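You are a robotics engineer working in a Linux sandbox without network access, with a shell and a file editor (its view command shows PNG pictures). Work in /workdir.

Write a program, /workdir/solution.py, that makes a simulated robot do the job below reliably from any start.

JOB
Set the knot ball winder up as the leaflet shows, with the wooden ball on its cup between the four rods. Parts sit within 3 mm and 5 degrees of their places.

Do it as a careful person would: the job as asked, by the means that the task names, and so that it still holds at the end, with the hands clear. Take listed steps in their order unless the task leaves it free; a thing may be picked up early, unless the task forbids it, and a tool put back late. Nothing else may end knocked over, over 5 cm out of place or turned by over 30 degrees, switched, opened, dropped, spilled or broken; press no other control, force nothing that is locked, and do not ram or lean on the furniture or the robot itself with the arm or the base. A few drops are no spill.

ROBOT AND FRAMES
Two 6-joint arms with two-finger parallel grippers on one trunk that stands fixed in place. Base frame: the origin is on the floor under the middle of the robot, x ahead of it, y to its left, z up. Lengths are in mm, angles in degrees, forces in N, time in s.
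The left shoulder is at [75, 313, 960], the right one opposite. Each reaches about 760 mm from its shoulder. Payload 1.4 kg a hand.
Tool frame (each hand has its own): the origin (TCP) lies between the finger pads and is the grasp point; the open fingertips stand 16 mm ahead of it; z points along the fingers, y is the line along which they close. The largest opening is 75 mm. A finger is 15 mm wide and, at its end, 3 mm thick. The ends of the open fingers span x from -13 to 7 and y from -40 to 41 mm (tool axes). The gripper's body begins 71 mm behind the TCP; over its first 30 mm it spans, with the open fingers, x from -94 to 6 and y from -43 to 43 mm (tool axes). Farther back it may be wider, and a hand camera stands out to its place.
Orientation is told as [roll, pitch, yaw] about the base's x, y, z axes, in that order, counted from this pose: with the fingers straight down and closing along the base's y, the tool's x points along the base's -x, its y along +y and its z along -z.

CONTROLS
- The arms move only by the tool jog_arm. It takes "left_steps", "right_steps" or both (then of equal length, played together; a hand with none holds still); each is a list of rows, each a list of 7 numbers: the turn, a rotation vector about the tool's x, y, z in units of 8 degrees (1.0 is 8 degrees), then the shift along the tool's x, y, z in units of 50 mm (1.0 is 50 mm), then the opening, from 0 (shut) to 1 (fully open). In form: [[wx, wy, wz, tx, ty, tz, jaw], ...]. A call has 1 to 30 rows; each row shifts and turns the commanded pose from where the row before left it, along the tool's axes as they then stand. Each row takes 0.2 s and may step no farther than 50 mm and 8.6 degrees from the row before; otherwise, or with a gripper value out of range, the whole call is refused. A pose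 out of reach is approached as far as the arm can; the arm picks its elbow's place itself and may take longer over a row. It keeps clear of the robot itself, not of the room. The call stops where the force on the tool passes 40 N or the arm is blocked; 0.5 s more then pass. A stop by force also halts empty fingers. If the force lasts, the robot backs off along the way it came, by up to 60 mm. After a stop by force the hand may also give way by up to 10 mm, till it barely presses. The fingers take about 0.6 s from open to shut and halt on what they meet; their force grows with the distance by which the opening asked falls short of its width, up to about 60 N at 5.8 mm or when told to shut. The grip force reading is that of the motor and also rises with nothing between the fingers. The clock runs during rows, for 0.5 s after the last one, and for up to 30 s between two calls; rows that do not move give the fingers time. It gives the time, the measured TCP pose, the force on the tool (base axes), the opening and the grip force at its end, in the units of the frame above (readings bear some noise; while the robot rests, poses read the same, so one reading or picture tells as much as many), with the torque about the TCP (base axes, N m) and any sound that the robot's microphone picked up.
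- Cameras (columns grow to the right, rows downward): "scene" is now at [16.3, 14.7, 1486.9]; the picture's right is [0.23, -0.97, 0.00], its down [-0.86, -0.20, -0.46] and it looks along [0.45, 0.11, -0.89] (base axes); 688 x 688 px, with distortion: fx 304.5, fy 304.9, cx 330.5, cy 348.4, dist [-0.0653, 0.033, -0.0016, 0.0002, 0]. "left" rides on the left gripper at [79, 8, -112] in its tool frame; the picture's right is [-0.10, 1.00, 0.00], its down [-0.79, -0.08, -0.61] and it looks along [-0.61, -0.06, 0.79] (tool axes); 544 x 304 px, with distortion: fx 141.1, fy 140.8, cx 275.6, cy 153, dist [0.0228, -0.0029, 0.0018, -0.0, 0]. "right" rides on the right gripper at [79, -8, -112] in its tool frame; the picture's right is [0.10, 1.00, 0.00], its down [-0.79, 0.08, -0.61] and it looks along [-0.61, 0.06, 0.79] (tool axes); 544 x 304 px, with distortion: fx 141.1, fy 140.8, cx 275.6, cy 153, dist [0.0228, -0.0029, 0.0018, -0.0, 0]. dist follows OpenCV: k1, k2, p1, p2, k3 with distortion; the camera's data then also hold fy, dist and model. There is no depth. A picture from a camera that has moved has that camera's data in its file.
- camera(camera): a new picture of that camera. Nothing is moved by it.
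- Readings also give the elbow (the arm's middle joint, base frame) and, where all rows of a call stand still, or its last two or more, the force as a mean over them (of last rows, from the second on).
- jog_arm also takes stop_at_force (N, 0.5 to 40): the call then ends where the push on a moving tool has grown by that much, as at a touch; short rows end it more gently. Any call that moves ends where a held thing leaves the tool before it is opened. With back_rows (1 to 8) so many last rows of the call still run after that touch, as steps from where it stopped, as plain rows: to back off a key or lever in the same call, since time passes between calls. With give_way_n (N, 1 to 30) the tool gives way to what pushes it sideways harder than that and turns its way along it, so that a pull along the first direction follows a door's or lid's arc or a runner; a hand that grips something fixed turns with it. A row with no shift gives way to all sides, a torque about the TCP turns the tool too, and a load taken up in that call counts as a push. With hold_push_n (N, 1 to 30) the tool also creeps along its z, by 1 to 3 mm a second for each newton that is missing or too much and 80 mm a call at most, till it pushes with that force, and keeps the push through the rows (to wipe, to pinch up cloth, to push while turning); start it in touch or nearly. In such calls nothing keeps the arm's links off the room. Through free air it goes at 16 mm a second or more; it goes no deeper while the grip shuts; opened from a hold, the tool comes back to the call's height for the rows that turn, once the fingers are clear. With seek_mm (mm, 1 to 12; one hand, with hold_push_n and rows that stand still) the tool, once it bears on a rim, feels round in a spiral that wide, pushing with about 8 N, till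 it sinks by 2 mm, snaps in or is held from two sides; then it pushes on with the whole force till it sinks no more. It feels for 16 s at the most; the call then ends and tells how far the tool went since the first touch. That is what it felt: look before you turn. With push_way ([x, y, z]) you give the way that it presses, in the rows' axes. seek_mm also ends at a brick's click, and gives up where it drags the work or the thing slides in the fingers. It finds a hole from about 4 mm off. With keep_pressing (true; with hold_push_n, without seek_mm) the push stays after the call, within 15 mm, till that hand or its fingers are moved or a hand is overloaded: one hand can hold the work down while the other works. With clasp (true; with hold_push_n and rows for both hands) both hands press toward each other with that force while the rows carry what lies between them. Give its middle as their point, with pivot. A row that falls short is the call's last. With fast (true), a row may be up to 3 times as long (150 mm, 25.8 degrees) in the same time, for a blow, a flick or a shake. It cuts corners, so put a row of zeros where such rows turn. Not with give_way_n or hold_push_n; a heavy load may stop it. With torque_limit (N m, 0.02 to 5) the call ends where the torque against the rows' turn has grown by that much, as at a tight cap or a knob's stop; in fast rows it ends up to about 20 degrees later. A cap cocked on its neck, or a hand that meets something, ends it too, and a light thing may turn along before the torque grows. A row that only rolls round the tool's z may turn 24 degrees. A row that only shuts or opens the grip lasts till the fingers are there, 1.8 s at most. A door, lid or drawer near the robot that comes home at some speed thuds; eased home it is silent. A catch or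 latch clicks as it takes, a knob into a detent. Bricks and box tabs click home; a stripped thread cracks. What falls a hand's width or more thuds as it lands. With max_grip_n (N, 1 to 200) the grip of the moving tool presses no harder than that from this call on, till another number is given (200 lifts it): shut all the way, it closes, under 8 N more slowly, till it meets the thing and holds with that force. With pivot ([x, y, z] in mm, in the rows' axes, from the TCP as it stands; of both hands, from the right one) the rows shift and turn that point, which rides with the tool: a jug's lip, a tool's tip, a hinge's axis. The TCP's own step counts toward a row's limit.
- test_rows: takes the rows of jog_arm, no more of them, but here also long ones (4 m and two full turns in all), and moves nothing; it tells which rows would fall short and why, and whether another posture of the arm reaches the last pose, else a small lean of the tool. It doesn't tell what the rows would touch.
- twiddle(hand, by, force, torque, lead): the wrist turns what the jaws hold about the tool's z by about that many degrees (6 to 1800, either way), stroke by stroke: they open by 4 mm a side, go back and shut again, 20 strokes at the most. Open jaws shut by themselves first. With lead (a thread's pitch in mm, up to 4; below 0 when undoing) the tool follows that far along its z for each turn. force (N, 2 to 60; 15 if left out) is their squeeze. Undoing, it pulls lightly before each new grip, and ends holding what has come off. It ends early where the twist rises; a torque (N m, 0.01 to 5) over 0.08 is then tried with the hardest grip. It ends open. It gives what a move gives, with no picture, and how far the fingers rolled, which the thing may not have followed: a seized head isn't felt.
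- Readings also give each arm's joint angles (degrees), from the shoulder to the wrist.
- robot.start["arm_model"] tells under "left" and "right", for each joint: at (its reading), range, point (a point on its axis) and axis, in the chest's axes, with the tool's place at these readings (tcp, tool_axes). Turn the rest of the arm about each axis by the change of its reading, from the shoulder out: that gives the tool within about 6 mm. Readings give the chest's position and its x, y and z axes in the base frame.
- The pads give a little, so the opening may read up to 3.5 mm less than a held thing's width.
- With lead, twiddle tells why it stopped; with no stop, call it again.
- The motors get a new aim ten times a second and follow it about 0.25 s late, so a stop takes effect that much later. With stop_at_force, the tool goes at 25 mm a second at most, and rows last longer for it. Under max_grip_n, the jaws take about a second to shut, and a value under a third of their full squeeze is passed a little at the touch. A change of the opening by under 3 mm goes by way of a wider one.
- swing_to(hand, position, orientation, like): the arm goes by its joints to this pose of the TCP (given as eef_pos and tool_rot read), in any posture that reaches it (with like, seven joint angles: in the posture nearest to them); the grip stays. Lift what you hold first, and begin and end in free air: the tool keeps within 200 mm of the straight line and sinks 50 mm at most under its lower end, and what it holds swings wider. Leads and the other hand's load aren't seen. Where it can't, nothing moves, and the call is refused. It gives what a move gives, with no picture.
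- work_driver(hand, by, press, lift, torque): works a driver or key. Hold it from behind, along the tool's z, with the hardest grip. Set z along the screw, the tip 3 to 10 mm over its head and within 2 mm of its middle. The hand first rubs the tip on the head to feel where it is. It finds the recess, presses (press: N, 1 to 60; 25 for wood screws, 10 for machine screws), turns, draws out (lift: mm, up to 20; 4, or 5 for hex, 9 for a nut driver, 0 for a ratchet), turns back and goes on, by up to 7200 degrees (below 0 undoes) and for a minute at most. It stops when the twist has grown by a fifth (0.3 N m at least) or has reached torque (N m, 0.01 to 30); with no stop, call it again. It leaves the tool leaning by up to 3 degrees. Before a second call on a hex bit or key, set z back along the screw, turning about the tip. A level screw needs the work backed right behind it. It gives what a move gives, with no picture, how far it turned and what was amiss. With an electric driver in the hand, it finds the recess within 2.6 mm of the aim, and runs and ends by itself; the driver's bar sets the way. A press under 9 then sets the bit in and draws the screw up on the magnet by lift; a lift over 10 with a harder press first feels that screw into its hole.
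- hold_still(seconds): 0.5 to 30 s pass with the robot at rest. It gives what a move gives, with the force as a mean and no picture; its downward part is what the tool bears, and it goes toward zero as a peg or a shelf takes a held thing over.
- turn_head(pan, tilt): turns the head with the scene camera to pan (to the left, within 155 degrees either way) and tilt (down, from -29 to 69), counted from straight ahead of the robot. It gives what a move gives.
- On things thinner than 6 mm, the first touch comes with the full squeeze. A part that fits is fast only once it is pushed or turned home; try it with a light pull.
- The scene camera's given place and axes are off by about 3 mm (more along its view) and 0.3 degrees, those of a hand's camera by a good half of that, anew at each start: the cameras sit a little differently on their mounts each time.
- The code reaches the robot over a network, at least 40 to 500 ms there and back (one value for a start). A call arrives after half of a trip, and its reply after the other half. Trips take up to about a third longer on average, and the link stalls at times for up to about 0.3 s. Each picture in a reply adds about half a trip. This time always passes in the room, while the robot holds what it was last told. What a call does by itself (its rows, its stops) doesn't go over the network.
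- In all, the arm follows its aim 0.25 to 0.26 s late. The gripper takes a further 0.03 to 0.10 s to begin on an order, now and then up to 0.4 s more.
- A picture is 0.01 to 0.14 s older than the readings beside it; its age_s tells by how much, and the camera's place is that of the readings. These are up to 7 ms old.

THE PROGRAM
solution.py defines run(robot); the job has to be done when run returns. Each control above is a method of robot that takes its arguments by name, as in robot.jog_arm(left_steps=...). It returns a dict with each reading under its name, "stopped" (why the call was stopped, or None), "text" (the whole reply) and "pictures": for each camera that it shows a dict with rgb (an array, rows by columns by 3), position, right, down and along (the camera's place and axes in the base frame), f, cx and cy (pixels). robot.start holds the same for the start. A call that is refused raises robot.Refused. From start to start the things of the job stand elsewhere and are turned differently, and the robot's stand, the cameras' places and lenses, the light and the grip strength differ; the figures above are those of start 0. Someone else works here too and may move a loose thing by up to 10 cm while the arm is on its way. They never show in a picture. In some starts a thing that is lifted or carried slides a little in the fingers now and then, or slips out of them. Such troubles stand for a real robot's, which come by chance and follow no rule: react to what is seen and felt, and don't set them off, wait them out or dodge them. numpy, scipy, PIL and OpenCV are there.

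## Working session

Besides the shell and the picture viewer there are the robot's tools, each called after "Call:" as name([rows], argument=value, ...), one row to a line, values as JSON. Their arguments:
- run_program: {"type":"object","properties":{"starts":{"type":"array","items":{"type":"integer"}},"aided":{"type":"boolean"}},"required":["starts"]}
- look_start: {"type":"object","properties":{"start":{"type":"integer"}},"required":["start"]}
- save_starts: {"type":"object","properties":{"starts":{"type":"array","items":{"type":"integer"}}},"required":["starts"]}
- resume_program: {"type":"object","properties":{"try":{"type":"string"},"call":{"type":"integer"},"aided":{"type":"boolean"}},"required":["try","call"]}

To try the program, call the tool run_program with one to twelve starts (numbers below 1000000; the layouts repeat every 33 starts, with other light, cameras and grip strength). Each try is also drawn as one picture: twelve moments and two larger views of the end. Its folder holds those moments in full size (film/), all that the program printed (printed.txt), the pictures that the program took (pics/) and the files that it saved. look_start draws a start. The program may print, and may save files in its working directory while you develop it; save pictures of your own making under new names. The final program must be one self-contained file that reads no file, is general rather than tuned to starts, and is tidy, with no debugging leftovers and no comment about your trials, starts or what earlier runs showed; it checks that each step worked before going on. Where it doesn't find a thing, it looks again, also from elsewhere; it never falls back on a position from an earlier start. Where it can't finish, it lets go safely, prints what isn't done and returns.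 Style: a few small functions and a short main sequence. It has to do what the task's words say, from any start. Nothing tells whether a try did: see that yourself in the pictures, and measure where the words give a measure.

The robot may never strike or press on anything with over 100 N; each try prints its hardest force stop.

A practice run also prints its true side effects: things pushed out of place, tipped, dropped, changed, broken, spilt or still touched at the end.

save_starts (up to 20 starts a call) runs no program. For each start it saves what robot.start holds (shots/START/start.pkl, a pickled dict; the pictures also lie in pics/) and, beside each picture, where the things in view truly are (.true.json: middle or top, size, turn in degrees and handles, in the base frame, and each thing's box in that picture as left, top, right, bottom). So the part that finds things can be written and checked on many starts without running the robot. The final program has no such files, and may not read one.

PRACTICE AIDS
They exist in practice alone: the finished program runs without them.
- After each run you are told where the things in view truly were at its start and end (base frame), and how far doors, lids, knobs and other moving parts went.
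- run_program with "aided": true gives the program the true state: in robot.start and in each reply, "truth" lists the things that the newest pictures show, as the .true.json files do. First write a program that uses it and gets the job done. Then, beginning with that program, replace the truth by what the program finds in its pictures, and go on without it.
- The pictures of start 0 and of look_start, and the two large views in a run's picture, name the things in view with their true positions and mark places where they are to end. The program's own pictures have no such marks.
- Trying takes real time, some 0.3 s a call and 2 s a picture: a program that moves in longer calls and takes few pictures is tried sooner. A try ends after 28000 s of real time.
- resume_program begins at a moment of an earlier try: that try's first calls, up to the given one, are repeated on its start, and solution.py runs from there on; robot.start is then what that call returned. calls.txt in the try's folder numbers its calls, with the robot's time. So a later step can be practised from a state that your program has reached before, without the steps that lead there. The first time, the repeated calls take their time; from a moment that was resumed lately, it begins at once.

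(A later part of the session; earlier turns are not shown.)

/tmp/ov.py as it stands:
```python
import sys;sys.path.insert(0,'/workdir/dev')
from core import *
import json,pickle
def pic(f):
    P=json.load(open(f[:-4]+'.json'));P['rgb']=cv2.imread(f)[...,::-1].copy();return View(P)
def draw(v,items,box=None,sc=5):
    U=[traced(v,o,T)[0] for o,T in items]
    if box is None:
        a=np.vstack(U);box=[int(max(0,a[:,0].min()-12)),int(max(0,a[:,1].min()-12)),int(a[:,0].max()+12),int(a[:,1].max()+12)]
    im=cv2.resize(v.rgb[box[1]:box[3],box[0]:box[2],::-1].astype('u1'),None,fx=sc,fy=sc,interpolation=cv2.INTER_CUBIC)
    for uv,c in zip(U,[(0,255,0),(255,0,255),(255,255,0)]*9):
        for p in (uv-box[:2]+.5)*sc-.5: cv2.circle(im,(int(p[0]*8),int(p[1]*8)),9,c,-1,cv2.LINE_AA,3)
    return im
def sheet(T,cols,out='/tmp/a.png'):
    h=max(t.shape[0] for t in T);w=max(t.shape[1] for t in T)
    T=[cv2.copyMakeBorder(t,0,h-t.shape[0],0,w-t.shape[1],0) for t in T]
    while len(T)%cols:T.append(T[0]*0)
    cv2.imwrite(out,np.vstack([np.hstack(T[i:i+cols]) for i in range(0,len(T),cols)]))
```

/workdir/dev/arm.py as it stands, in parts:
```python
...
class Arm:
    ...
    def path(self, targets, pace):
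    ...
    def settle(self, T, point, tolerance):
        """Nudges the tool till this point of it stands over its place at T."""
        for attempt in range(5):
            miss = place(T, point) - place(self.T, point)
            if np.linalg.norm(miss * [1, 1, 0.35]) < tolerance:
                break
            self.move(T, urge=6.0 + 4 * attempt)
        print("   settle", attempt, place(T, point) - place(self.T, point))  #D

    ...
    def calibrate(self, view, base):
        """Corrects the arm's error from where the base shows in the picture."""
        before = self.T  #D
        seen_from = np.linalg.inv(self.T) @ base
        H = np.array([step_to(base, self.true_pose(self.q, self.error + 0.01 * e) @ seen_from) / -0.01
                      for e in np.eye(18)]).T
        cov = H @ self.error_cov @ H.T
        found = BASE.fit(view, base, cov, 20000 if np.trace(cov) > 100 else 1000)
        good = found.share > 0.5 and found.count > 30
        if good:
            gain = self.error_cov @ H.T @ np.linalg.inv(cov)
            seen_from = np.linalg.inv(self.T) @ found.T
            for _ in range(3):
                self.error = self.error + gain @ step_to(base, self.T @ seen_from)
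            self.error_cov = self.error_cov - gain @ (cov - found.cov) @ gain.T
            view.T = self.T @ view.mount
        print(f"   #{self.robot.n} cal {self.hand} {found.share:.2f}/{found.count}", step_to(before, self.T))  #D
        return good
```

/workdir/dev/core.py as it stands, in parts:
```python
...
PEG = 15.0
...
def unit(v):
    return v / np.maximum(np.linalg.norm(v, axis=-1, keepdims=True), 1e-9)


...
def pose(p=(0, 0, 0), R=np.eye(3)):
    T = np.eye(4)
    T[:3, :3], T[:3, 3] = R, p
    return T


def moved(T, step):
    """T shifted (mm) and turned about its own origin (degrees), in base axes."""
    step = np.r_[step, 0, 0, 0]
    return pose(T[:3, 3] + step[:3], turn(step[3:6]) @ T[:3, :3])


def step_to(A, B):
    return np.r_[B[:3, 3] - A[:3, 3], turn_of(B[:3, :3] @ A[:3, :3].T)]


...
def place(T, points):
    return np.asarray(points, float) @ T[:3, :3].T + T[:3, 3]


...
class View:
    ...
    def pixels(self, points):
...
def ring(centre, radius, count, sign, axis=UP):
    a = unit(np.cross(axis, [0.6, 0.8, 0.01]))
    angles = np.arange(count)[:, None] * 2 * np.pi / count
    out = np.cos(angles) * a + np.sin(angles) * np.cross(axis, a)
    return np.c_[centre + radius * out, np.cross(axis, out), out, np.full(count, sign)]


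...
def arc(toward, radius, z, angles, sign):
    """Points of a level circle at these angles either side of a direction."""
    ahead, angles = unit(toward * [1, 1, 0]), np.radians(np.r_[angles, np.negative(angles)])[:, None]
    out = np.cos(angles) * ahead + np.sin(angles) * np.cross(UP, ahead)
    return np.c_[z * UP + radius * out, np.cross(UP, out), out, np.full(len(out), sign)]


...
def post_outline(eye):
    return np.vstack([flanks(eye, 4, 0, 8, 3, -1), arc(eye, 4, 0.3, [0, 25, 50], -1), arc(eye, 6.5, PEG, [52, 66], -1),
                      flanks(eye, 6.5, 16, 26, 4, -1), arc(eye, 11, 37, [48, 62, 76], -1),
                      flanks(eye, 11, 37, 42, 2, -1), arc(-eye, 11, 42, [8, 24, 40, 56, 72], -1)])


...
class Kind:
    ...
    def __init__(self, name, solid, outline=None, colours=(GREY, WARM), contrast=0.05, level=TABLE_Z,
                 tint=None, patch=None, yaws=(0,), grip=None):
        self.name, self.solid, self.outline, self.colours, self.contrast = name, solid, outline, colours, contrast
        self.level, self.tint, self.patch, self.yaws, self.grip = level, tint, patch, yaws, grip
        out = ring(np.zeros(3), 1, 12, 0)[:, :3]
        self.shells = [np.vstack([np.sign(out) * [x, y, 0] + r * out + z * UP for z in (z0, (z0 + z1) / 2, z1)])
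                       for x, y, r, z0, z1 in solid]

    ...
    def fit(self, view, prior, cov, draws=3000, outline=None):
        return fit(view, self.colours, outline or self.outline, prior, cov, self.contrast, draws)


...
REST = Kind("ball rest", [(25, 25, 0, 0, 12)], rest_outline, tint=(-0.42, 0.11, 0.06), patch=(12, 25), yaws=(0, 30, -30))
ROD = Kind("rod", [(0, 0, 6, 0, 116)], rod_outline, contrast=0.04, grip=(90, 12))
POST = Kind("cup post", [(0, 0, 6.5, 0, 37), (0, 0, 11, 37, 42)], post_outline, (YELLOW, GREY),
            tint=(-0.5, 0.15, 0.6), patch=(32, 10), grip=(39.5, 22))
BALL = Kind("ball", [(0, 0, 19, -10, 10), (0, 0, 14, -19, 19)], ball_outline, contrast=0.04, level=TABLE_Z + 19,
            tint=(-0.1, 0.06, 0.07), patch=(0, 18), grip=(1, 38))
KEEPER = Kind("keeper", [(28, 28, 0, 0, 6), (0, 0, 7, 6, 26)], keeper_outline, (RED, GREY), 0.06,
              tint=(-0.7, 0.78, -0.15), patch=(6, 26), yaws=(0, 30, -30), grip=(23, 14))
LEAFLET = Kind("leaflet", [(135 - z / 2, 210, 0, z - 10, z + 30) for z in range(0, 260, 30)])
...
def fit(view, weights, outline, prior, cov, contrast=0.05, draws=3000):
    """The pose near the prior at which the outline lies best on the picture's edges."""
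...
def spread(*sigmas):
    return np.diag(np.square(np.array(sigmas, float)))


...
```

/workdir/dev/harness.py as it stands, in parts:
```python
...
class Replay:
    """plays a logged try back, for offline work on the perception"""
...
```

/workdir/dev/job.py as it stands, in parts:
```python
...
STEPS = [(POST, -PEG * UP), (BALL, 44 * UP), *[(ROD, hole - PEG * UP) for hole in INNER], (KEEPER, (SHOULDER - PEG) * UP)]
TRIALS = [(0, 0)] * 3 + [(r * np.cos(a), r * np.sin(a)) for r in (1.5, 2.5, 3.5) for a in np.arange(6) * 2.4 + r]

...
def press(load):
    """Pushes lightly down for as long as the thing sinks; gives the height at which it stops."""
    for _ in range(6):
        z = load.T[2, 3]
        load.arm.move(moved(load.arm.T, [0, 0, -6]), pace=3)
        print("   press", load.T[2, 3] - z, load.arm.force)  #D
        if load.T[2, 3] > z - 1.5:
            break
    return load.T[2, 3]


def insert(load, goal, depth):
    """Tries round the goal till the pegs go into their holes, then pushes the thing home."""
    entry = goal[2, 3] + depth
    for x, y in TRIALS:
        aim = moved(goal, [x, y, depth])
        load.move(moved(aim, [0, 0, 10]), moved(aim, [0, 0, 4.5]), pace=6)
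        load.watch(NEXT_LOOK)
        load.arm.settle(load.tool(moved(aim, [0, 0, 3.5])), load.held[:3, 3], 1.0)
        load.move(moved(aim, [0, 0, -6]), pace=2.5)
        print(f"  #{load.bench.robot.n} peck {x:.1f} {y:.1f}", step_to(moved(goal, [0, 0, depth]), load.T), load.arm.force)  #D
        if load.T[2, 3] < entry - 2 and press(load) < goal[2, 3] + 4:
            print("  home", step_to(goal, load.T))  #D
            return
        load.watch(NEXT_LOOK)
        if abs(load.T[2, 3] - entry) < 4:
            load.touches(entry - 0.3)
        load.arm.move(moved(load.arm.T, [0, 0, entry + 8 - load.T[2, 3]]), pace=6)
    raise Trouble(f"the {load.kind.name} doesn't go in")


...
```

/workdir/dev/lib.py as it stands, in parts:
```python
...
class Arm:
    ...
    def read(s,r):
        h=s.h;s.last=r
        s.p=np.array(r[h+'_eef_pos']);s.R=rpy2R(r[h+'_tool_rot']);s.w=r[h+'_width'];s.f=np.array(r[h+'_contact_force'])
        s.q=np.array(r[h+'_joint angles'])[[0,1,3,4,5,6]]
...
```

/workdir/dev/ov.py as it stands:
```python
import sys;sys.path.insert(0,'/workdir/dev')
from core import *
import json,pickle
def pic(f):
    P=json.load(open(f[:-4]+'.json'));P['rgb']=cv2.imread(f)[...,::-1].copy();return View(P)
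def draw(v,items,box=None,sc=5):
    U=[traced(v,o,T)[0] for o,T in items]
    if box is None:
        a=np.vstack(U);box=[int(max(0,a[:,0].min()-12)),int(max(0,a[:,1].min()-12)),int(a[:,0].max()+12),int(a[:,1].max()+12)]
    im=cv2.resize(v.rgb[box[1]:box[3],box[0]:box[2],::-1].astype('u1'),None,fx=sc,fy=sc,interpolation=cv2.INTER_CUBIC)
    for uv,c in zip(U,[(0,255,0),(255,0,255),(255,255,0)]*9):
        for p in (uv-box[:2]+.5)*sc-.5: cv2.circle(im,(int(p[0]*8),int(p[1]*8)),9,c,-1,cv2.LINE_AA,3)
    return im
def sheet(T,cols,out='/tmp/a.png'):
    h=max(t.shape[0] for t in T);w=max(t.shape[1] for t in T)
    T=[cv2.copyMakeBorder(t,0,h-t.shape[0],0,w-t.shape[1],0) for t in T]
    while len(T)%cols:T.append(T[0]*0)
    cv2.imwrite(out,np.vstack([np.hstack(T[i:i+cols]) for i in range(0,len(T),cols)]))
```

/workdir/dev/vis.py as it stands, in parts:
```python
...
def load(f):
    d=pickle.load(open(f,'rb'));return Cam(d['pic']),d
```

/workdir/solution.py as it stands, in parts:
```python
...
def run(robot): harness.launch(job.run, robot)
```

```bash
cd /workdir; cat runs/015*/out.txt | cut -c1-170 | head -150
```

```text
   #4 scene rod block 0.67 0.44 err [-0.2  6.6  0. ] tilt 0
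   #4 scene keeper 0.44 0.59 err [1.1 5.4 0.1] tilt 0
   #4 scene cup post 0.76 0.43 err [ 0.5  6.7 -0.1] tilt 0
   #4 scene ball rest 0.37 0.39 err [0.  5.  0.1] tilt 0
   #4 scene ball 0.59 0.33 err [ 0.2  5.4 -0.2] tilt 114
   #6 cal left 0.87/152 [-3.1 11.9  0.3 -0.1  1.6  2.6]
   #8 cal left 0.93/115 [-1.  -0.9 -0.5 -0.1 -0.  -0.1]
   #10 cal left 0.89/154 [-0.6 -0.1 -0.2  0.   0.  -0.1]
   #13 cal right 0.89/153 [  3.7 -14.   -7.   -2.2   3.4  -0.1]
   #15 cal right 0.95/125 [-0.8  1.9 -1.7 -0.1  0.4  0.3]
   #17 cal right 0.91/152 [-0.1  0.1  0.8 -0.  -0.   0. ]
STEP cup post
   #19 scene rod block 0.66 0.43 err [-0.2  6.7 -0. ] tilt 0
   #19 scene keeper 0.44 0.59 err [1.1 5.4 0. ] tilt 0
   #19 scene cup post 0.79 0.42 err [ 0.4  6.5 -0.1] tilt 0
   #19 scene ball rest 0.44 0.40 err [ 0.2  4.7 -0. ] tilt 0
   #19 scene ball 0.62 0.33 err [ 0.6  5.5 -0.2] tilt 114
  plan cup post left cost 2.2 tilt 25 aside 0 0 [353.4 230.5 740. ]
   #21 cal left 0.85/156 [ 1.  -0.7  1.7 -0.3 -0.1  0. ]
   #21 locate cup post 0.86/44 [-0.7 -0.9 -0.6 -0.  -0.1  0. ] err [-0.3  5.6 -0.6] tilt 0
   #23 cal left 0.83/151 [ 1.2 -0.5  1.  -0.1 -0.   0.1]
   #23 locate cup post 0.90/44 [ 1.1 -0.1 -0.7 -0.  -0.  -0. ] err [ 0.7  5.5 -1.3] tilt 0
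   #25 cal left 0.80/140 [ 0.4 -0.4  0.2 -0.1 -0.   0.1]
   #25 locate cup post 0.76/44 [ 0.  -0.1  0.  -0.   0.1 -0. ] err [ 0.8  5.4 -1.3] tilt 0
   #27 cal left 0.73/124 [ 0.6  0.2  0.3 -0.1 -0.1  0.1]
   #27 locate cup post 0.72/44 [0.2 0.1 0.1 0.1 0.1 0. ] err [ 1.   5.5 -1.2] tilt 0
   settle 0 [ 1.  -0.6  0.6]
  #28 gripped 20.5 [13.1 -0.2 40.7]
   #30 cal left 0.77/138 [-0.  -0.6  0.1 -0.1  0.1  0. ]
   #30 held cup post w20.5 0.84/30 [ 1.1 -0.4 -1.1 -0.2 -0.9  0. ] slid 1.2 [ 2.4 -0.8 -2.3 -0.4 -1.1  0. ] err [ 1.8  4.8 -1.9] tilt 1
  carry at 782
   #32 cal left 0.85/132 [ 1.   0.8 -0.4  0.2 -0.1  0. ]
   #32 held cup post w20.5 0.82/29 [ 0.  -0.3 -0.1 -0.   0.1 -0. ] slid 1.4 [ 0.5 -0.8 -0.9  1.1  1.1 -0. ] err [ 2.4  2.9 -2.3] tilt 1
   #34 cal left 0.85/119 [ 0.2  0.2 -0.1  0.1  0.   0. ]
   #34 held cup post w20.5 0.83/29 [-0.   0.4 -0.4  0.2  0.2  0. ] slid 2.8 [ 1.  -0.4 -2.2  1.1  1.6  0.1] err [ 2.9  3.2 -2.4] tilt 2
   settle 4 [0.3 0.5 0.1]
  #39 peck 0.0 0.0 [ 1.   0.  -2.9 -0.1  0.1  0.2] [ 2.4 -2.   4.4]
   press -0.2851489101209381 [-0.2  0.   4.7]
   #41 cal left 0.84/118 [-0.1 -0.6  0.1  0.1 -0.1 -0.1]
   #41 held cup post w20.5 0.83/29 [ 0.4 -0.3 -0.  -0.1 -0.2  0. ] slid 1.4 [ 1.9 -1.8 -1.6  0.  -0.2 -0. ] err [ 3.2  2.2 -3.1] tilt 1
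   #44 cal left 0.85/125 [-0.  -0.4 -0.   0.1 -0.  -0. ]
   #44 held cup post w20.5 0.78/29 [ 0.   0.2 -0.1 -0.   0.  -0. ] slid 4.2 [ 2.6 -2.1 -3.4 -0.3  0.1  0.1] err [ 1.7  4.2 -0.6] tilt 2
   settle 1 [ 0.3  0.2 -0.7]
  #46 peck 0.0 0.0 [-0.7  0.4 -1.   0.   0.2 -0.1] [-0.3  0.5  2.7]
   #47 cal left 0.84/118 [-0.1 -0.1  0.1  0.   0.  -0.1]
   #47 held cup post w20.5 0.75/29 [-0.1  0.  -0.2  0.   0.1 -0. ] slid 2.8 [ 1.2 -1.3 -2.1 -0.2  0.3  0.1] err [ 1.3  3.6 -1.2] tilt 2
   #50 cal left 0.85/122 [ 0.4  0.6 -0.5  0.1 -0.   0.1]
   #50 held cup post w20.5 0.70/29 [-0.1 -0.4  0.1 -0.1  0.1  0. ] slid 5.9 [ 2.6 -3.6 -3.7 -0.7 -0.   0.2] err [1.1 5.1 0. ] tilt 2
   settle 4 [ 1.9 -0.7  2.8]
  #56 peck 0.0 0.0 [-0.9  2.1 -4.7  0.3  0.4  0.2] [-2.3  1.6  2.9]
   press 0.11842208472262428 [-0.7  0.7  3. ]
   #58 cal left 0.84/115 [ 0.2 -0.4  0.3  0.1  0.  -0. ]
   #58 held cup post w20.5 0.78/29 [-0.1  0.9 -0.   0.1  0.  -0. ] slid 2.6 [-0.2  1.4  0.2  1.   1.4  0.2] err [ 4.2  1.8 -4.3] tilt 2
   #61 cal left 0.85/118 [-0.2 -0.3 -0.3  0.1 -0.  -0. ]
   #61 held cup post w20.5 0.84/30 [ 0.  -0.1  0.   0.1  0.3  0. ] slid 0.1  err [ 3.9  1.8 -5. ] tilt 2
   settle 4 [ 0.9 -1.3  1.6]
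  #67 peck 0.1 1.5 [-1.4  2.2 -4.6  0.3  0.4  0.1] [0.  0.1 2.1]
   press -0.08918383059040025 [-2.3  2.1  3.7]
   #69 cal left 0.84/113 [ 0.7  0.7  0.3  0.   0.  -0. ]
   #69 held cup post w20.5 0.83/30 [ 0.1  0.1  0.1 -0.1  0.1  0. ] slid -0.5  err [ 4.   1.9 -4.3] tilt 2
   #72 cal left 0.86/124 [ 0.5  0.4 -0.2  0.   0.   0. ]
   #72 held cup post w20.5 0.86/30 [ 0.2  0.   0.1 -0.  -0.1  0. ] slid 0.1  err [ 4.7  1.7 -4.3] tilt 1
   settle 2 [-0.2  0.2 -0.2]
  #75 peck -1.1 -1.0 [-1.9  0.9 -4.3  0.3  0.3  0.2] [-1.6  1.6  1.6]
   press -0.29706962799889425 [-3.4  2.8  4.4]
   #77 cal left 0.83/111 [-0.2 -0.5  0.1  0.  -0.  -0. ]
   #77 held cup post w20.5 0.82/30 [-0.1 -0.   0.  -0.   0.1  0. ] slid 1.4 [-2.6  2.2  3.2  1.5  2.1  0.2] err [ 3.9  1.6 -4.5] tilt 2
   #80 cal left 0.85/124 [-0.7 -0.5 -0.4  0.   0.  -0. ]
   #80 held cup post w20.5 0.85/30 [ 0.2 -0.1 -0.1 -0.   0.   0. ] slid 0.4  err [ 3.9  1.3 -4.5] tilt 2
   settle 3 [ 0.8  0.3 -0.1]
  #84 peck 1.5 0.0 [-0.3  0.8 -4.4  0.2  0.3  0. ] [-0.2 -0.2  1.3]
   press -0.08250320612455653 [-1.9  1.1  2.8]
   #86 cal left 0.84/116 [ 0.5  0.2  0.3  0.  -0.   0. ]
   #86 held cup post w20.5 0.82/30 [-0.1  0.4 -0.2  0.1  0.2  0. ] slid 0.8  err [ 3.9  1.8 -4.4] tilt 2
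   #89 cal left 0.86/118 [ 0.4  0.4 -0.4  0.1  0.  -0. ]
   #89 held cup post w20.5 0.82/30 [-0.6 -0.1  0.1  0.1  0.2 -0. ] slid 1.8 [-1.  -0.1  0.3  1.1  1.5 -0.1] err [ 4.2  2.2 -4.8] tilt 2
   settle 4 [ 0.9 -1.5 -0. ]
  #95 peck -1.1 1.0 [-3.6  3.4 -4.5  0.4  0.4  0.1] [-1.7  1.   1.1]
   press -0.38772223853561627 [-0.6  2.   3.2]
   #97 cal left 0.83/111 [ 0.4  0.3  0.3  0.  -0.   0.1]
   #97 held cup post w20.5 0.85/30 [ 0.3  0.   0.3 -0.  -0.1  0. ] slid -0.3  err [ 4.1  1.4 -4.4] tilt 2
   #100 cal left 0.83/118 [ 0.6  0.7 -0.7  0.  -0.   0. ]
   #100 held cup post w20.5 0.80/30 [ 0.1 -0.1 -0.1  0.   0.1  0. ] slid 1.4 [ 1.5 -1.4 -0.9 -1.4 -1.3  0. ] err [ 4.1  1.8 -5. ] tilt 2
   settle 3 [ 0.4 -0.1  0.6]
  #104 peck 0.2 -1.5 [-1.1 -0.3 -4.5  0.4  0.4 -0. ] [-0.5 -0.5  2. ]
   press -0.16836104548576714 [-2.4  2.2  2.8]
   #106 cal left 0.84/117 [ 0.2 -0.3  0.5  0.  -0.   0. ]
   #106 held cup post w20.5 0.75/30 [-0.2  0.1 -0.2  0.2  0.2 -0. ] slid 2.0 [-2.1  1.9  2.   2.   2.2 -0. ] err [ 4.2  1.6 -4.3] tilt 2
   #109 cal left 0.84/118 [-1.  -0.7 -0.4  0.1 -0.  -0.1]
   #109 held cup post w20.5 0.84/30 [ 0.1  0.2  0.1  0.2  0.  -0. ] slid 0.7  err [ 4.3  2.2 -4.8] tilt 2
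   settle 4 [ 0.8 -0.7 -0.1]
  #115 peck 0.9 1.2 [-0.6  2.1 -4.3  0.3  0.4  0. ] [-0.7  0.9  0.7]
   press -0.1868908476890283 [-2.8  2.8  1.4]
   #117 cal left 0.83/115 [ 0.8  0.6  0.1  0.   0.  -0. ]
   #117 held cup post w20.5 0.76/30 [-0.1 -0.1  0.   0.   0.1 -0. ] slid 0.7  err [ 4.2  1.8 -4.3] tilt 1
   #120 cal left 0.84/118 [ 0.3  0.7 -0.7  0.   0.   0.1]
   #120 held cup post w20.5 0.86/30 [ 0.   0.  -0.1  0.1  0.1  0. ] slid 0.7  err [ 4.6  1.4 -4.6] tilt 2
   settle 4 [ 2.  -1.1  1.4]
  #126 peck -2.0 1.5 [-4.3  2.9 -4.8  0.6  0.6  0.1] [ 0.5 -0.1  2.4]
   press -0.266892063761361 [-2.6  1.5  3. ]
   #128 cal left 0.82/112 [ 0.5 -0.   0.3 -0.  -0.   0. ]
   #128 held cup post w20.5 0.80/30 [ 0.  -0.1  0.1  0.   0.  -0. ] slid 0.1  err [ 4.5  1.6 -4.6] tilt 1
   #131 cal left 0.85/125 [-0.1  0.5 -0.5  0.1  0.   0. ]
   #131 held cup post w20.5 0.87/30 [ 0.  -0.1  0.   0.   0.1  0. ] slid 0.0  err [ 4.   2.  -4.2] tilt 1
   settle 4 [ 1.7 -0.8 -0.2]
  #137 peck 0.5 -2.5 [-1.3 -2.2 -4.2  0.2  0.3  0.1] [ 0.6 -1.6  1.4]
   press -0.37777814892194783 [-1.5  1.8  3. ]
   #139 cal left 0.83/118 [0.9 0.5 0.3 0.1 0.  0.1]
   #139 held cup post w20.5 0.80/30 [-0.1  0.  -0.1  0.1  0.  -0. ] slid 0.0  err [ 4.2  1.  -4.3] tilt 1
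   #142 cal left 0.84/118 [-1.2 -1.2 -0.3  0.1  0.  -0.1]
   #142 held cup post w20.5 0.84/30 [-0.   0.3  0.   0.1  0.1  0. ] slid 0.8  err [ 4.4  1.5 -4.8] tilt 1
   settle 4 [ 2.  -0.9  0.2]
  #148 peck 1.3 2.1 [-1.   3.9 -4.6  0.4  0.4 -0.1] [-2.9  1.6  1.1]
   press 0.10995800016803514 [-1.   0.8  3.5]
   #150 cal left 0.83/114 [ 0.4  0.   0.3  0.1 -0.1 -0.1]
   #150 held cup post w20.5 0.86/30 [-0.   0.   0.  -0.  -0.1 -0. ] slid 0.7  err [ 4.1  1.5 -4.2] tilt 1
   #153 cal left 0.84/120 [ 0.4  0.9 -0.2  0.   0.   0.1]
   #153 held cup post w20.5 0.81/30 [ 0.2 -0.1  0.1  0.1 -0.  -0. ] slid 0.3  err [ 4.5  1.5 -3.8] tilt 1
   settle 4 [ 1.4 -0.6  0.4]
  #159 peck -2.4 -0.7 [-5.   0.  -4.3  0.3  0.4 -0. ] [ 1.5 -0.4  0.4]
   press -0.29532918490826887 [-1.8  2.   3. ]
   #161 cal left 0.83/113 [ 0.6  0.5  0.2  0.  -0.   0. ]
   #161 held cup post w20.5 0.83/30 [-0.1 -0.1  0.  -0.   0.  -0. ] slid 0.8  err [ 4.4  1.2 -4.4] tilt 1
   #164 cal left 0.84/120 [-0.8 -0.8 -0.2  0.  -0.  -0.1]
   #164 held cup post w20.5 0.82/30 [ 0.1  0.  -0.  -0.1 -0.1  0. ] slid 0.0  err [ 4.   1.1 -3.7] tilt 1
   settle 4 [ 1.9 -0.4  1.4]
  #170 peck 2.2 -1.1 [-0.1 -0.4 -4.1  0.4  0.5  0. ] [-0.5 -0.8  1.8]
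   press -0.2954466653451391 [-2.2  1.   3.8]
   #172 cal left 0.84/118 [0.3 0.  0.1 0.  0.  0. ]
   #172 held cup post w20.5 0.82/30 [-0.2 -0.   0.1  0.1  0.1 -0. ] slid 0.1  err [ 5.   1.4 -4.2] tilt 1
   #175 cal left 0.84/118 [-0.5 -0.7 -0.3 -0.   0.  -0.1]
   #175 held cup post w20.5 0.81/30 [-0.2  0.1 -0.2  0.1  0.1 -0. ] slid 0.4  err [ 4.6  1.  -4.6] tilt 1
   settle 4 [ 1.9 -0.3  0.5]
  #181 peck -0.9 2.3 [-3.4  2.9 -4.3  0.3  0.3 -0.1] [ 0.3 -0.2  0.5]
   press -0.38804835042913055 [-1.3  2.1  3.9]
   #183 cal left 0.84/112 [ 0.7  0.4 -0.1  0.  -0.1  0.1]
   #183 held cup post w20.5 0.82/30 [ 0.  -0.2  0.2 -0.1  0.   0. ] slid 1.2 [-1.3  0.8  1.8 -0.1  0.5  0.2] err [ 4.8  1.5 -4.7] tilt 1
   #186 cal left 0.84/125 [ 0.3  0.8  0.1  0.  -0.   0. ]
   #186 held cup post w20.5 0.78/30 [ 0.1 -0.2  0.  -0.  -0.  -0. ] slid 0.4  err [ 4.   1.2 -4.4] tilt 0
   settle 4 [ 1.5 -0.5  1. ]
  #192 peck -3.3 -1.2 [-5.5 -0.5 -4.1  0.3  0.3 -0. ] [0.5 0.1 1.7]
   press -0.29403513688589555 [-0.6  1.1  4.3]
   #194 cal left 0.84/112 [0.3 0.3 0.1 0.  0.  0. ]
   #194 held cup post w20.5 0.81/30 [ 0.2  0.1  0.1 -0.   0.   0. ] slid 0.7  err [ 4.8  1.6 -4.1] tilt 1
   #197 cal left 0.84/124 [-1.2 -1.2 -0.4  0.   0.1 -0.1]
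   #197 held cup post w20.5 0.80/30 [ 0.2  0.2 -0.  -0.  -0.1  0. ] slid 0.4  err [ 3.8  1.4 -4.1] tilt 1
   settle 4 [ 2.  -0.   0.2]
  #203 peck 3.2 -1.3 [-0.2 -0.2 -4.1  0.4  0.4 -0.1] [-1.2  0.5  1.5]
   press -0.5835094435328756 [-1.   2.8  4. ]
   #205 cal left 0.84/118 [0.9 1.  0.4 0.  0.  0. ]
```

```bash
cd /workdir; cat > dev/rp.py <<'E'
"""replay a run offline with the current code; stops where the calls diverge"""
import sys;sys.path.insert(0,'/workdir/dev')
import harness,job,dbg,os,pickle,contextlib,io
def replay(d,stop=None,quiet=True):
    d=os.path.abspath(d);r=harness.Replay(d)
    if stop:r.log=r.log[:stop+1]
    os.makedirs('/tmp/rp',exist_ok=True);cwd=os.getcwd();os.chdir('/tmp/rp')
    try:
        with contextlib.redirect_stdout(io.StringIO() if quiet else sys.stdout): job.run(r)
    except harness.End as e: print(e)
    os.chdir(cwd);return r
if __name__=='__main__': replay(sys.argv[1],int(sys.argv[2]) if len(sys.argv)>2 else None,False)
E
cat > /tmp/p.py <<'E'
import sys;sys.path.insert(0,'/workdir/dev')
import rp,dbg,pickle
V=[]
dbg.located=lambda b,view,kind,T,f:V.append((view,f.T))
rp.replay('runs/015_start7',28);pickle.dump(V,open('/tmp/postV.pkl','wb'))
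E
python3 /tmp/p.py; cat > /tmp/p2.py <<'E'
import sys;sys.path.insert(0,'/workdir/dev')
from ov import *
np.set_printoptions(precision=2,suppress=True)
V=pickle.load(open('/tmp/postV.pkl','rb'));O=[]
for v,T in V:
    T=pose([*T[:2,3],740]);f=POST.fit(v,T,spread(2,2,.05,.05,.05,.05));print(f.share,f.T[:3,3])
    c=v.pixels(place(f.T,[0,0,21])).astype(int);O.append(draw(v,[(post_outline,f.T)],[c[0]-18,c[1]-28,c[0]+18,c[1]+28],13))
sheet(O,4)
E
rm -f /tmp/a.png; python3 /tmp/p2.py
```

```text
diverged at 29: jog_arm
0.841994287065463 [352.38 229.69 740.  ]
0.8648203578943623 [352.83 229.75 740.  ]
0.7517435939985735 [352.79 229.75 740.  ]
0.71506760028674 [352.91 229.8  740.  ]
```

View /tmp/a.png

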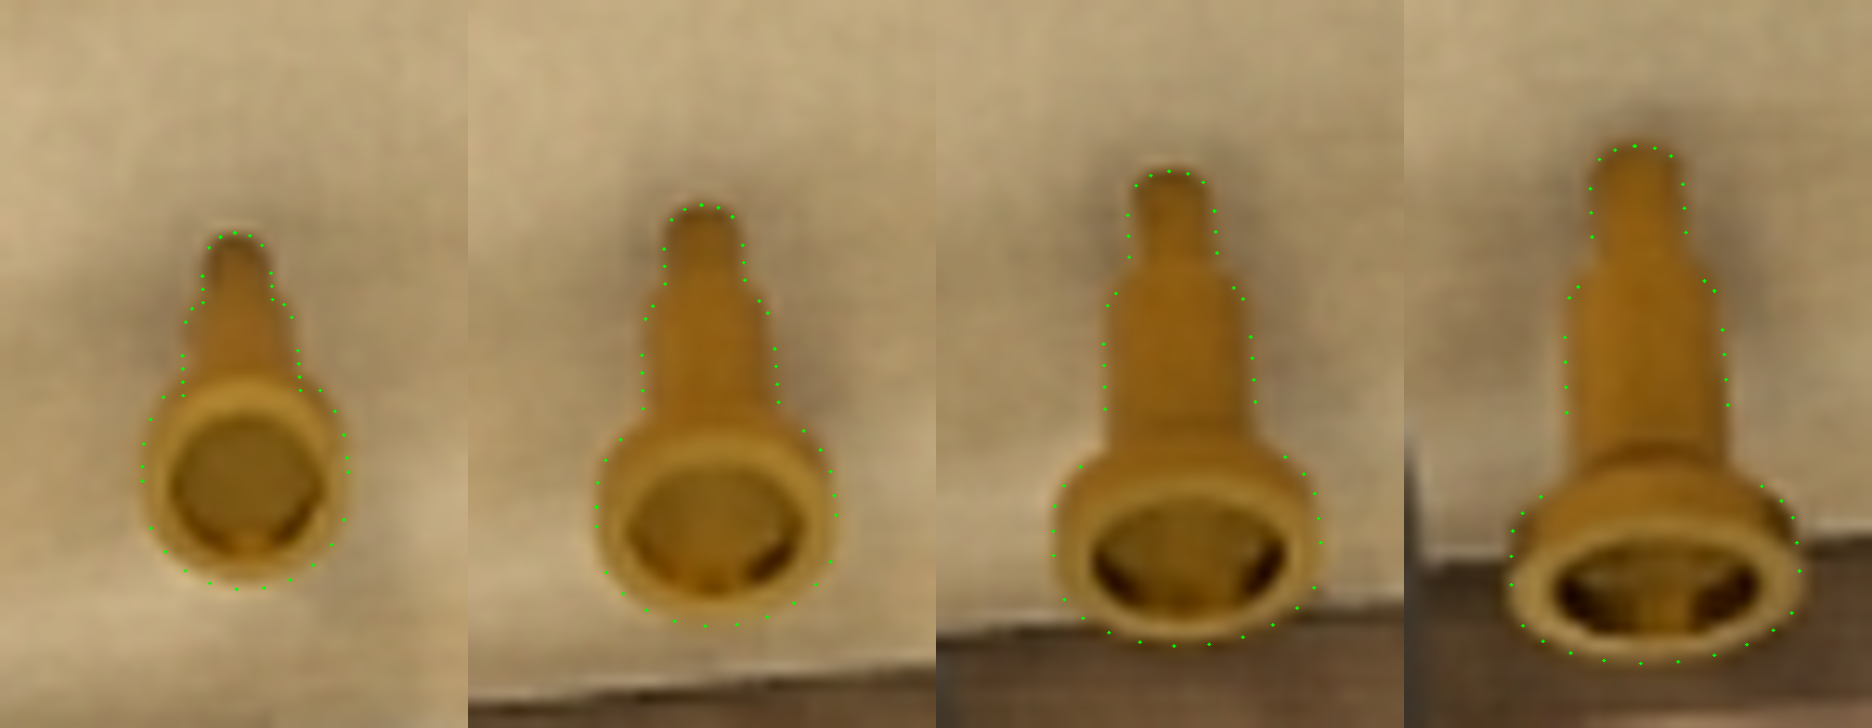

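```bash
cd /workdir; python3 - <<'E'
s=open('dev/core.py').read()
s=s.replace('''        return fit(view, self.colours, outline or self.outline, prior, cov, self.contrast, draws)
''','''        """Blur falsifies a small thing's size, so its distance is left to the prior."""
        ray = np.r_[unit(place(prior, self.shells[0].mean(0)) - view.eye), 0, 0, 0]
        total = cov + self.size_doubt ** 2 * np.outer(ray, ray)
        found = fit(view, self.colours, outline or self.outline, prior, total, self.contrast, draws)
        gain = cov @ np.linalg.inv(total)
        found.T = moved(prior, gain @ step_to(prior, found.T))
        found.cov = cov - gain @ (total - found.cov) @ gain.T
        return found
''')
s=s.replace("yaws=(0,), grip=None):","yaws=(0,), grip=None, size_doubt=0.0):")
s=s.replace("        out = ring(np.zeros(3), 1, 12, 0)[:, :3]\n","        self.size_doubt = size_doubt\n        out = ring(np.zeros(3), 1, 12, 0)[:, :3]\n")
s=s.replace("grip=(90, 12))","grip=(90, 12), size_doubt=4)").replace("grip=(39.5, 22))","grip=(39.5, 22), size_doubt=12)").replace("grip=(1, 38))","grip=(1, 38), size_doubt=5)").replace("grip=(23, 14))","grip=(23, 14), size_doubt=2)")
s=s.replace("arc(eye, 6.5, PEG, [52, 66], -1)","arc(eye, 6.5, 14, [52, 66], -1)").replace("arc(-eye, 11, 42, [8, 24, 40, 56, 72], -1)])","arc(-eye, 11, 42, [15, 45, 70], 0), arc(-eye, 8, 42, [15, 45, 70], 0)])")
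open('dev/core.py','w').write(s)
s=open('dev/arm.py').read()
s=s.replace('''        print(f"   #{self.robot.n} cal {self.hand} {found.share:.2f}/{found.count}", step_to(before, self.T))  #D''','''        print(f"    #{self.robot.n} cal {self.hand} {found.share:.2f}/{found.count}", step_to(before, self.T))  #D''')
s=s.replace('print("   settle"','print("    settle"')
open('dev/arm.py','w').write(s)
s=open('dev/job.py').read()
s=s.replace('print("   press"','print("    press"')
s=s.replace("for r in (1.5, 2.5, 3.5) for a in np.arange(6) * 2.4 + r]","for r in (1.5, 3) for a in np.arange(5) * 2.5 + r]")
s=s.replace('''        if abs(load.T[2, 3] - entry) < 4:''','''        if abs(load.T[2, 3] - entry) < 6:''')
open('dev/job.py','w').write(s)
E
cat > dev/lg <<'E'
#!/bin/bash
# lg RUN LEVEL : log lines indented by less than LEVEL
for f in /workdir/runs/$1*/out.txt; do echo "== $f"; grep -vE "^ {${2:-3},}" $f | sed -E 's/ +/ /g; s/\[ /[/g; s/-0\.([] ])/0\1/g' | cut -c1-${3:-150}; done
E
chmod +x dev/lg
```

```text
(no output)
```

Call:
run_program(starts=[7], aided=true)

```text
start 7: the program ran to its end; ended at 476 s after 365 calls; force stops 0; side effects: none; picture: runs/016_start7/film.png
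truly, at the start (base frame, mm): winding rod middle [528.0, 186.0, 805.0], turned -105.0 degrees; winding rod middle [516.0, 140.0, 805.0], turned -105.0 degrees; winding rod middle [482.0, 199.0, 805.0], turned -105.0 degrees; winding rod middle [470.0, 152.0, 805.0], turned -105.0 degrees; cup post middle [353.0, 224.0, 761.0], turned 121.0 degrees; wooden ball middle [499.0, -82.0, 759.0], turned 52.0 degrees; keeper plate middle [408.0, -258.0, 753.0], turned 62.0 degrees; cord end fuser plug middle [330.0, 603.0, 830.0], turned 180.0 degrees; ball rest middle [455.0, -135.0, 746.0], turned -90.0 degrees; cord end fuser cord middle [329.0, 691.0, 760.0]; rod block middle [476.0, 175.0, 751.0], turned -105.0 degrees; cord end fuser middle [250.0, 850.0, 813.0], turned 180.0 degrees; leaflet middle [699.0, -14.0, 873.0], turned -92.0 degrees; fuser power key middle [325.0, 880.0, 792.0], slid to -0.0 (shut 0.0, open 2.0)
truly, at the end (base frame, mm): winding rod middle [377.0, -3.0, 805.0], turned 164.0 degrees; winding rod middle [377.0, 33.0, 805.0], turned -124.0 degrees; winding rod middle [413.0, -3.0, 805.0], turned -129.0 degrees; winding rod middle [413.0, 33.0, 805.0], turned -79.0 degrees; wooden ball middle [395.0, 15.0, 806.0], turned 62.0 degrees; keeper plate middle [395.0, 15.0, 861.0], turned 89.0 degrees; rod block middle [475.0, 175.0, 751.0], turned -105.0 degrees; ball rest middle [455.0, -135.0, 746.0], turned -90.0 degrees
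truly, parts that move: fuser power key slides from 0 (shut) to 2 (open) mm: -0 at the start, -0 to -0 on the way, -0 at the end
real 421s cpu 80s
```

```bash
cd /workdir; dev/lg 016 3 | head -70
```

```text
== /workdir/runs/016_start7/out.txt
STEP cup post
 plan cup post left cost 2.2 tilt 25 aside 0 0 [353.6 230.8 740. ]
 #28 gripped 20.5 [13.1 -0.1 40.6]
 carry at 782
 #35 peck 0.0 0.0 [1.6 -1. 0 -0.2 -0.2 0 ] [-0.4 0.4 1.1]
 #42 peck 0.0 0.0 [-0.5 -0.6 -0.6 -0.1 0.1 -0.1] [2.8 -1. 0.8]
 #48 peck 0.0 0.0 [-0.5 -0.6 -0.6 -0.1 0.1 0. ] [-1.6 0.7 3.7]
 #58 peck 0.1 1.5 [-0.9 1.1 -0.7 0.1 0.1 -0.2] [0.5 0.7 4.7]
 #64 peck -1.0 -1.1 [-0.7 -1.2 -0.6 0 0. 0.1] [-1.6 1.3 4.6]
 #72 peck 1.5 0.3 [-0.5 0.2 -0.4 0.1 0.2 -0.2] [-2.4 1.7 2.7]
 #81 peck -1.4 0.6 [-0.9 0.4 -0.3 0. 0.1 0.1] [-0.8 0.7 4.2]
 #88 peck 0.7 -1.3 [1. -0.6 -5.4 0.1 0.1 0.1] [-1.7 1.2 -0.8]
 home [0.6 -1.9 -0.6 0.4 0.1 0.1]
STEP ball
 plan ball right cost 2.7 tilt 25 aside 0 0 [498.9 -76.4 759. ]
 #107 gripped 36.3 [-1.5 0.3 4.2]
 carry at 826
 seat [0.1 -0.1 -0.3 0.1 0.1 -0.1] [-0.2 0.1 1.3]
STEP rod
 plan rod left cost 3.8 tilt 20 aside 0 0 [482. 204.7 747. ]
 #128 gripped 10.6 [29. 0.4 88.3]
 carry at 882
 #138 peck 0.0 0.0 [-0.3 0 -7.4 0.1 0.1 0. ] [2.6 -2.8 0.8]
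 home [-1. -0.4 0.1 0.3 0.3 -0.1]
STEP rod
 plan rod left cost 7.2 tilt 35 aside 0 45 [469.6 158.3 747. ]
 #155 gripped 10.6 [49.1 0.7 78. ]
 carry at 782
 #167 peck 0.0 0.0 [-0.6 0.6 -7.5 0.4 0.4 0. ] [1.3 -1.1 0.1]
 home [-1.7 -0.3 -0.8 0.4 0.6 0 ]
STEP rod
 plan rod left cost 8.4 tilt 30 aside 0 -60 [528. 192.6 747. ]
 #188 gripped 10.6 [41.8 0.5 81.7]
 carry at 882
 #200 peck 0.0 0.0 [-1.8 -1.4 0.4 -0.1 0.3 0. ] [-0.1 0.5 6.5]
 #210 peck 0.0 0.0 [-0.2 -1.8 -0.4 -0.1 0 -0.1] [0.2 0.2 4.3]
 #220 peck 0.0 0.0 [-0.1 -1.5 -0.9 -0.1 0.1 0. ] [-1.4 2.4 4.3]
 #230 peck 0.1 1.5 [-0.2 -0.5 -0.3 -0.1 0.2 -0.1] [0.6 -0.8 4.6]
 #240 peck -1.0 -1.1 [-1.3 -1.8 -7.1 0.1 0.2 0.1] [0. 0.5 0.7]
 home [-2.9 -3.2 -0.9 0.3 0.5 -0.2]
STEP rod
 plan rod left cost 5.9 tilt 35 aside 0 0 [515.4 146. 747. ]
 #262 gripped 10.6 [46.7 0.6 77.1]
 carry at 842
 #274 peck 0.0 0.0 [-0.3 -0.6 -8. 0.3 0.2 0. ] [0.7 0.2 1.4]
 home [-0.1 -1.5 -0.2 0.4 0.3 -0.1]
STEP keeper
 plan keeper right cost 5.9 tilt 25 aside 8 -0 [408.8 -252.5 740. ]
 #294 gripped 14.5 [7.7 0.3 26. ]
 carry at 884
 #306 peck 0.0 0.0 [7.5 7.8 5.1 1.9 -1.7 0 ] [0.5 1.2 4.8]
 #315 peck 0.0 0.0 [5.9 6.5 2.8 1.4 -1.2 0.1] [3.8 4. 4. ]
 #325 peck 0.0 0.0 [6.5 6.9 1.6 1.5 -1.3 0 ] [3.9 4.6 4.8]
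 #331 peck 0.1 1.5 [5.8 7.2 0.8 1.2 -1.2 -0.1] [-0.3 -0.8 2.1]
 #337 peck -1.0 -1.1 [1.6 2.1 -0.4 0.5 -0.5 0. ] [-2. 0.7 2.8]
 #347 peck 1.5 0.3 [7.3 5.8 1.2 1.1 -1.2 0. ] [-0.5 1.3 2.5]
 #352 peck -1.4 0.6 [2.4 3.6 -0.6 0.8 -0.8 0.1] [2. 3.2 3.4]
 #358 peck 0.7 -1.3 [-1.3 -1.6 -7.3 -0.3 0.4 0.2] [-3.2 -2.3 0.6]
 home [3.4 2.3 1.9 0.6 -0.5 0.1]
```

View /workdir/runs/016_start7/film.png

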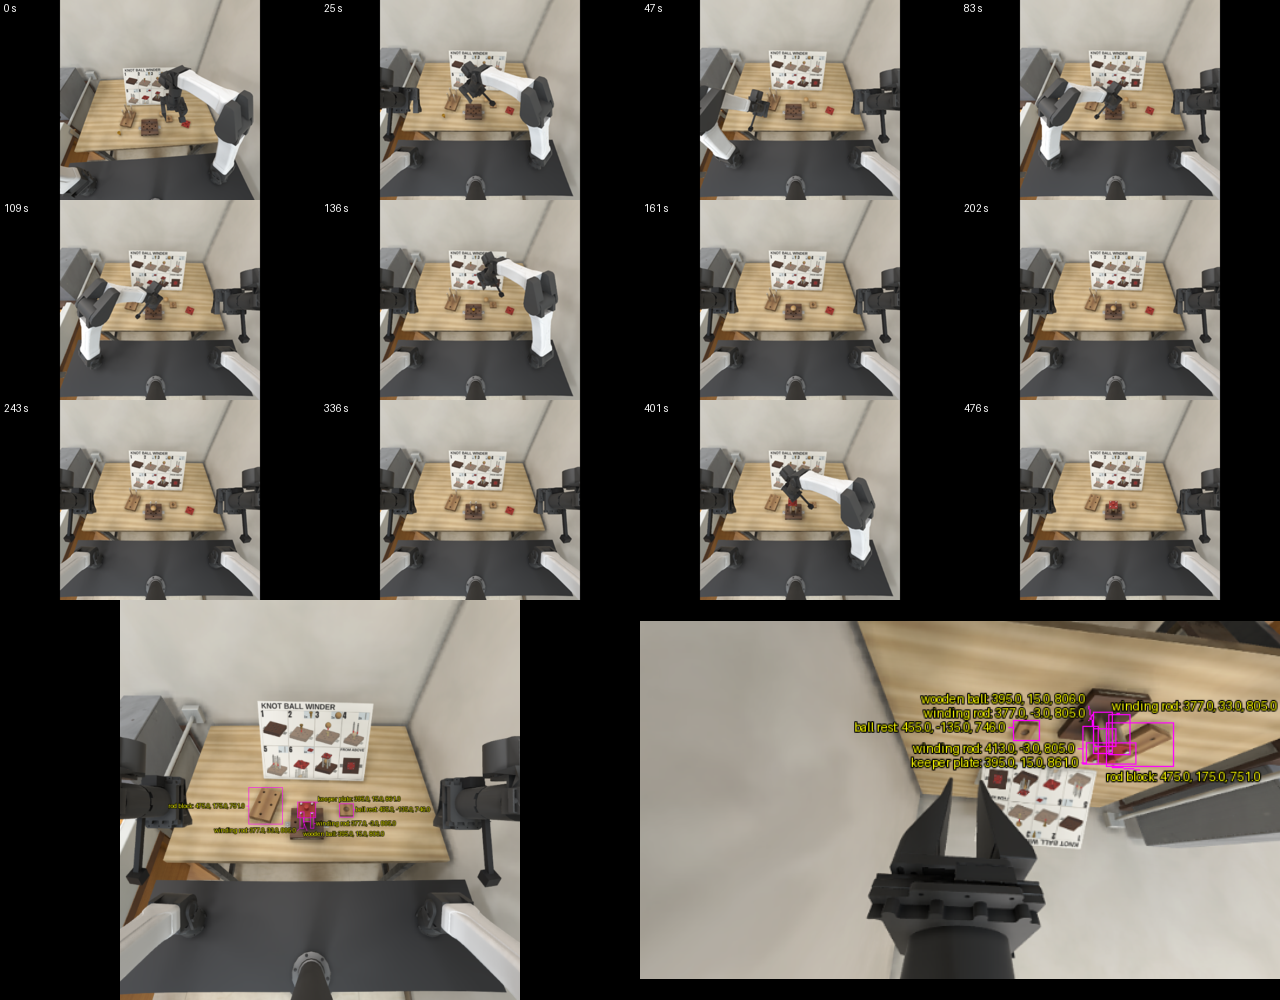

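```bash
cd /workdir; dev/lg 016 9 140 | awk '/STEP keeper/{f=1} f' | grep -v scene | head -36; dev/lg 016 9 140 | grep inspect | tail -13; ls runs/016_start7/*.jpg | tail -22 | tr '\n' ' '
```

```text
STEP keeper
 plan keeper right cost 5.9 tilt 25 aside 8 -0 [408.8 -252.5 740. ]
 #285 cal right 0.91/80 [0.2 0.2 2. 0.2 -0.1 -0.1]
 #285 locate keeper 0.53/86 [-0.6 -0.8 1.9 0. -0.2 0.1] err [0.1 4.8 1.9] tilt 0
 #287 cal right 0.90/76 [1. 0.3 1.2 0.1 -0.1 -0.1]
 #287 locate keeper 0.50/86 [-1.8 -1.2 1.6 0. -0.2 0 ] err [-1.7 3.6 3.5] tilt 0
 #289 cal right 0.88/68 [0.2 0.8 0.8 0. 0. 0.1]
 #289 locate keeper 0.44/86 [-2.6 -1.8 1.4 0.1 -0.2 -0.1] err [-4.3 1.8 5. ] tilt 0
 #291 cal right 0.85/55 [0. 0.6 0.6 0 0.1 0.1]
 #291 locate keeper 0.37/72 [-2.6 -1.3 0.6 0.1 -0.2 -0.1] err [-6.9 0.5 5.6] tilt 0
 settle 2 [0.4 0.1 -0.2]
 #294 gripped 14.5 [7.7 0.3 26. ]
 #296 cal right 0.88/67 [-0.4 0.7 0.4 0. 0. 0.1]
 #296 held keeper w14.5 0.32/64 [0.2 -0.4 0.8 0.7 -1.5 0.3] slid 4.6 [3.4 0.8 -1.4 1.3 -5.1 0.4] err [-6.6 -0.2 6.5] tilt 0
 carry at 884
 #298 cal right 0.77/61 [0.3 -0.7 -0.2 -0.1 -0.1 0.1]
 #298 held keeper w14.5 0.31/64 [-0.2 -0.2 0.3 0.1 -0.2 -0.1] slid 0.2 err [-6.6 -1.9 6.4] tilt 2
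 #300 cal right 0.73/58 [0.3 -0.1 0.1 0 -0.1 0. ]
 #300 held keeper w14.5 0.31/65 [-0.3 0.1 0.2 0.3 -0.1 -0.1] slid 1.5 [-0.6 0. 0.5 0.8 -0.4 -0.4] err [-6.1 -2.1 6.3] tilt 2
 settle 4 [-1.4 -1.4 -2.6]
 #306 peck 0.0 0.0 [7.5 7.8 5.1 1.9 -1.7 0 ] [0.5 1.2 4.8]
 #307 cal right 0.82/55 [0.6 0. 0.3 0. -0.2 0. ]
 #307 held keeper w14.5 0.33/65 [-0.4 -0.4 0.3 0 0 0 ] slid 0.4 err [-6.5 -2.7 6.6] tilt 1
 #310 cal right 0.74/61 [-0.8 0.2 -0.4 0.1 0.1 0 ]
 #310 held keeper w14.5 0.33/65 [-0.1 0.1 0.3 0.2 -0.3 0 ] slid 0.4 err [-3.3 0.6 3.8] tilt 3
 settle 4 [-0.4 -0.9 -0.7]
 #315 peck 0.0 0.0 [5.9 6.5 2.8 1.4 -1.2 0.1] [3.8 4. 4. ]
 #316 cal right 0.78/57 [-0.2 0.8 0.4 0.1 -0.1 0.1]
 #316 held keeper w14.5 0.36/65 [0. -0.4 0.2 0 -0.1 0.1] slid 1.3 [-1.2 -2. 1.8 0 0.2 0.3] err [-4.3 0.8 3.5] tilt 2
 #319 cal right 0.75/61 [-0.4 0. -0.1 0. 0.1 0. ]
 #319 held keeper w14.5 0.30/65 [0 0.2 0.4 0.2 -0.3 0. ] slid 1.6 [-3.2 -2.6 4.3 0 0.6 0.2] err [-2.5 1. 1.9] tilt 4
 settle 4 [0.3 -0.8 0.2]
 #325 peck 0.0 0.0 [6.5 6.9 1.6 1.5 -1.3 0 ] [3.9 4.6 4.8]
 #326 cal right 0.78/60 [0.3 0. 0 0 -0.1 0. ]
 #326 held keeper w14.5 0.30/64 [-0.1 0.2 0.5 0.1 -0.2 0 ] slid 4.3 [-3.5 -2.9 4.4 -0.6 1.2 -0.2] err [-2.5 1. 2. ] tilt 2
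 #329 cal right 0.74/61 [0.1 -0.4 -0.1 0. 0 0. ]
 #280 inspect cup post 0.17/46 [-0.1 0.6 -1.2 -0.2 0 0. ] err [0.2 5.3 0. ] tilt 0
 #280 inspect ball 0.70/36 [0.4 0.2 0.3 0. 0. 0. ] err [0.2 5.3 0. ] tilt 110
 #280 inspect rod 0.51/48 [-0.3 0.1 -0.2 0 -0.1 0. ] err [0.2 5.3 0. ] tilt 0
 #280 inspect rod 0.67/33 [0.2 -0.2 -0.4 -0.3 0. 0. ] err [0.1 5.3 0. ] tilt 0
 #280 inspect rod 0.74/34 [0.3 -0.3 -0.3 0.1 -0.3 0. ] err [0.2 5.2 0. ] tilt 0
 #280 inspect rod 0.66/48 [0.1 -0.4 0.4 -0.3 -0.2 0. ] err [0.1 5.2 0. ] tilt 0
 #364 inspect cup post 0.26/46 [-0.2 0.3 0.2 0.1 0.3 0 ] -
 #364 inspect ball 0.38/36 [0.2 -0.3 0.2 0. 0. 0. ] err [0.2 5.3 0. ] tilt 111
 #364 inspect rod 0.58/48 [0.1 -0.3 -0.4 0.1 0 0 ] err [0.2 5.3 0. ] tilt 0
 #364 inspect rod 0.32/48 [-0.2 -0.4 -0.2 0.1 0.1 0 ] err [0.1 5.3 0. ] tilt 0
 #364 inspect rod 0.68/48 [0 0 -0.2 0.4 -0.3 0 ] err [0.2 5.2 0. ] tilt 0
 #364 inspect rod 0.52/48 [0.2 0.1 -0.3 0.1 -0.1 0 ] err [0.1 5.2 0. ] tilt 0
 #364 inspect keeper 0.44/86 [-1.2 -2.2 1.1 1.1 -1. -0.4] err [0.2 5.3 1. ] tilt 0
runs/016_start7/o285_loc.jpg runs/016_start7/o287_loc.jpg runs/016_start7/o289_loc.jpg runs/016_start7/o291_loc.jpg runs/016_start7/o296_held.jpg runs/016_start7/o298_held.jpg runs/016_start7/o300_held.jpg runs/016_start7/o307_held.jpg runs/016_start7/o310_held.jpg runs/016_start7/o316_held.jpg runs/016_start7/o319_held.jpg runs/016_start7/o326_held.jpg runs/016_start7/o329_held.jpg runs/016_start7/o332_held.jpg runs/016_start7/o335_held.jpg runs/016_start7/o338_held.jpg runs/016_start7/o341_held.jpg runs/016_start7/o348_held.jpg runs/016_start7/o351_held.jpg runs/016_start7/o353_held.jpg runs/016_start7/o356_held.jpg runs/016_start7/o364_insp.jpg 
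```

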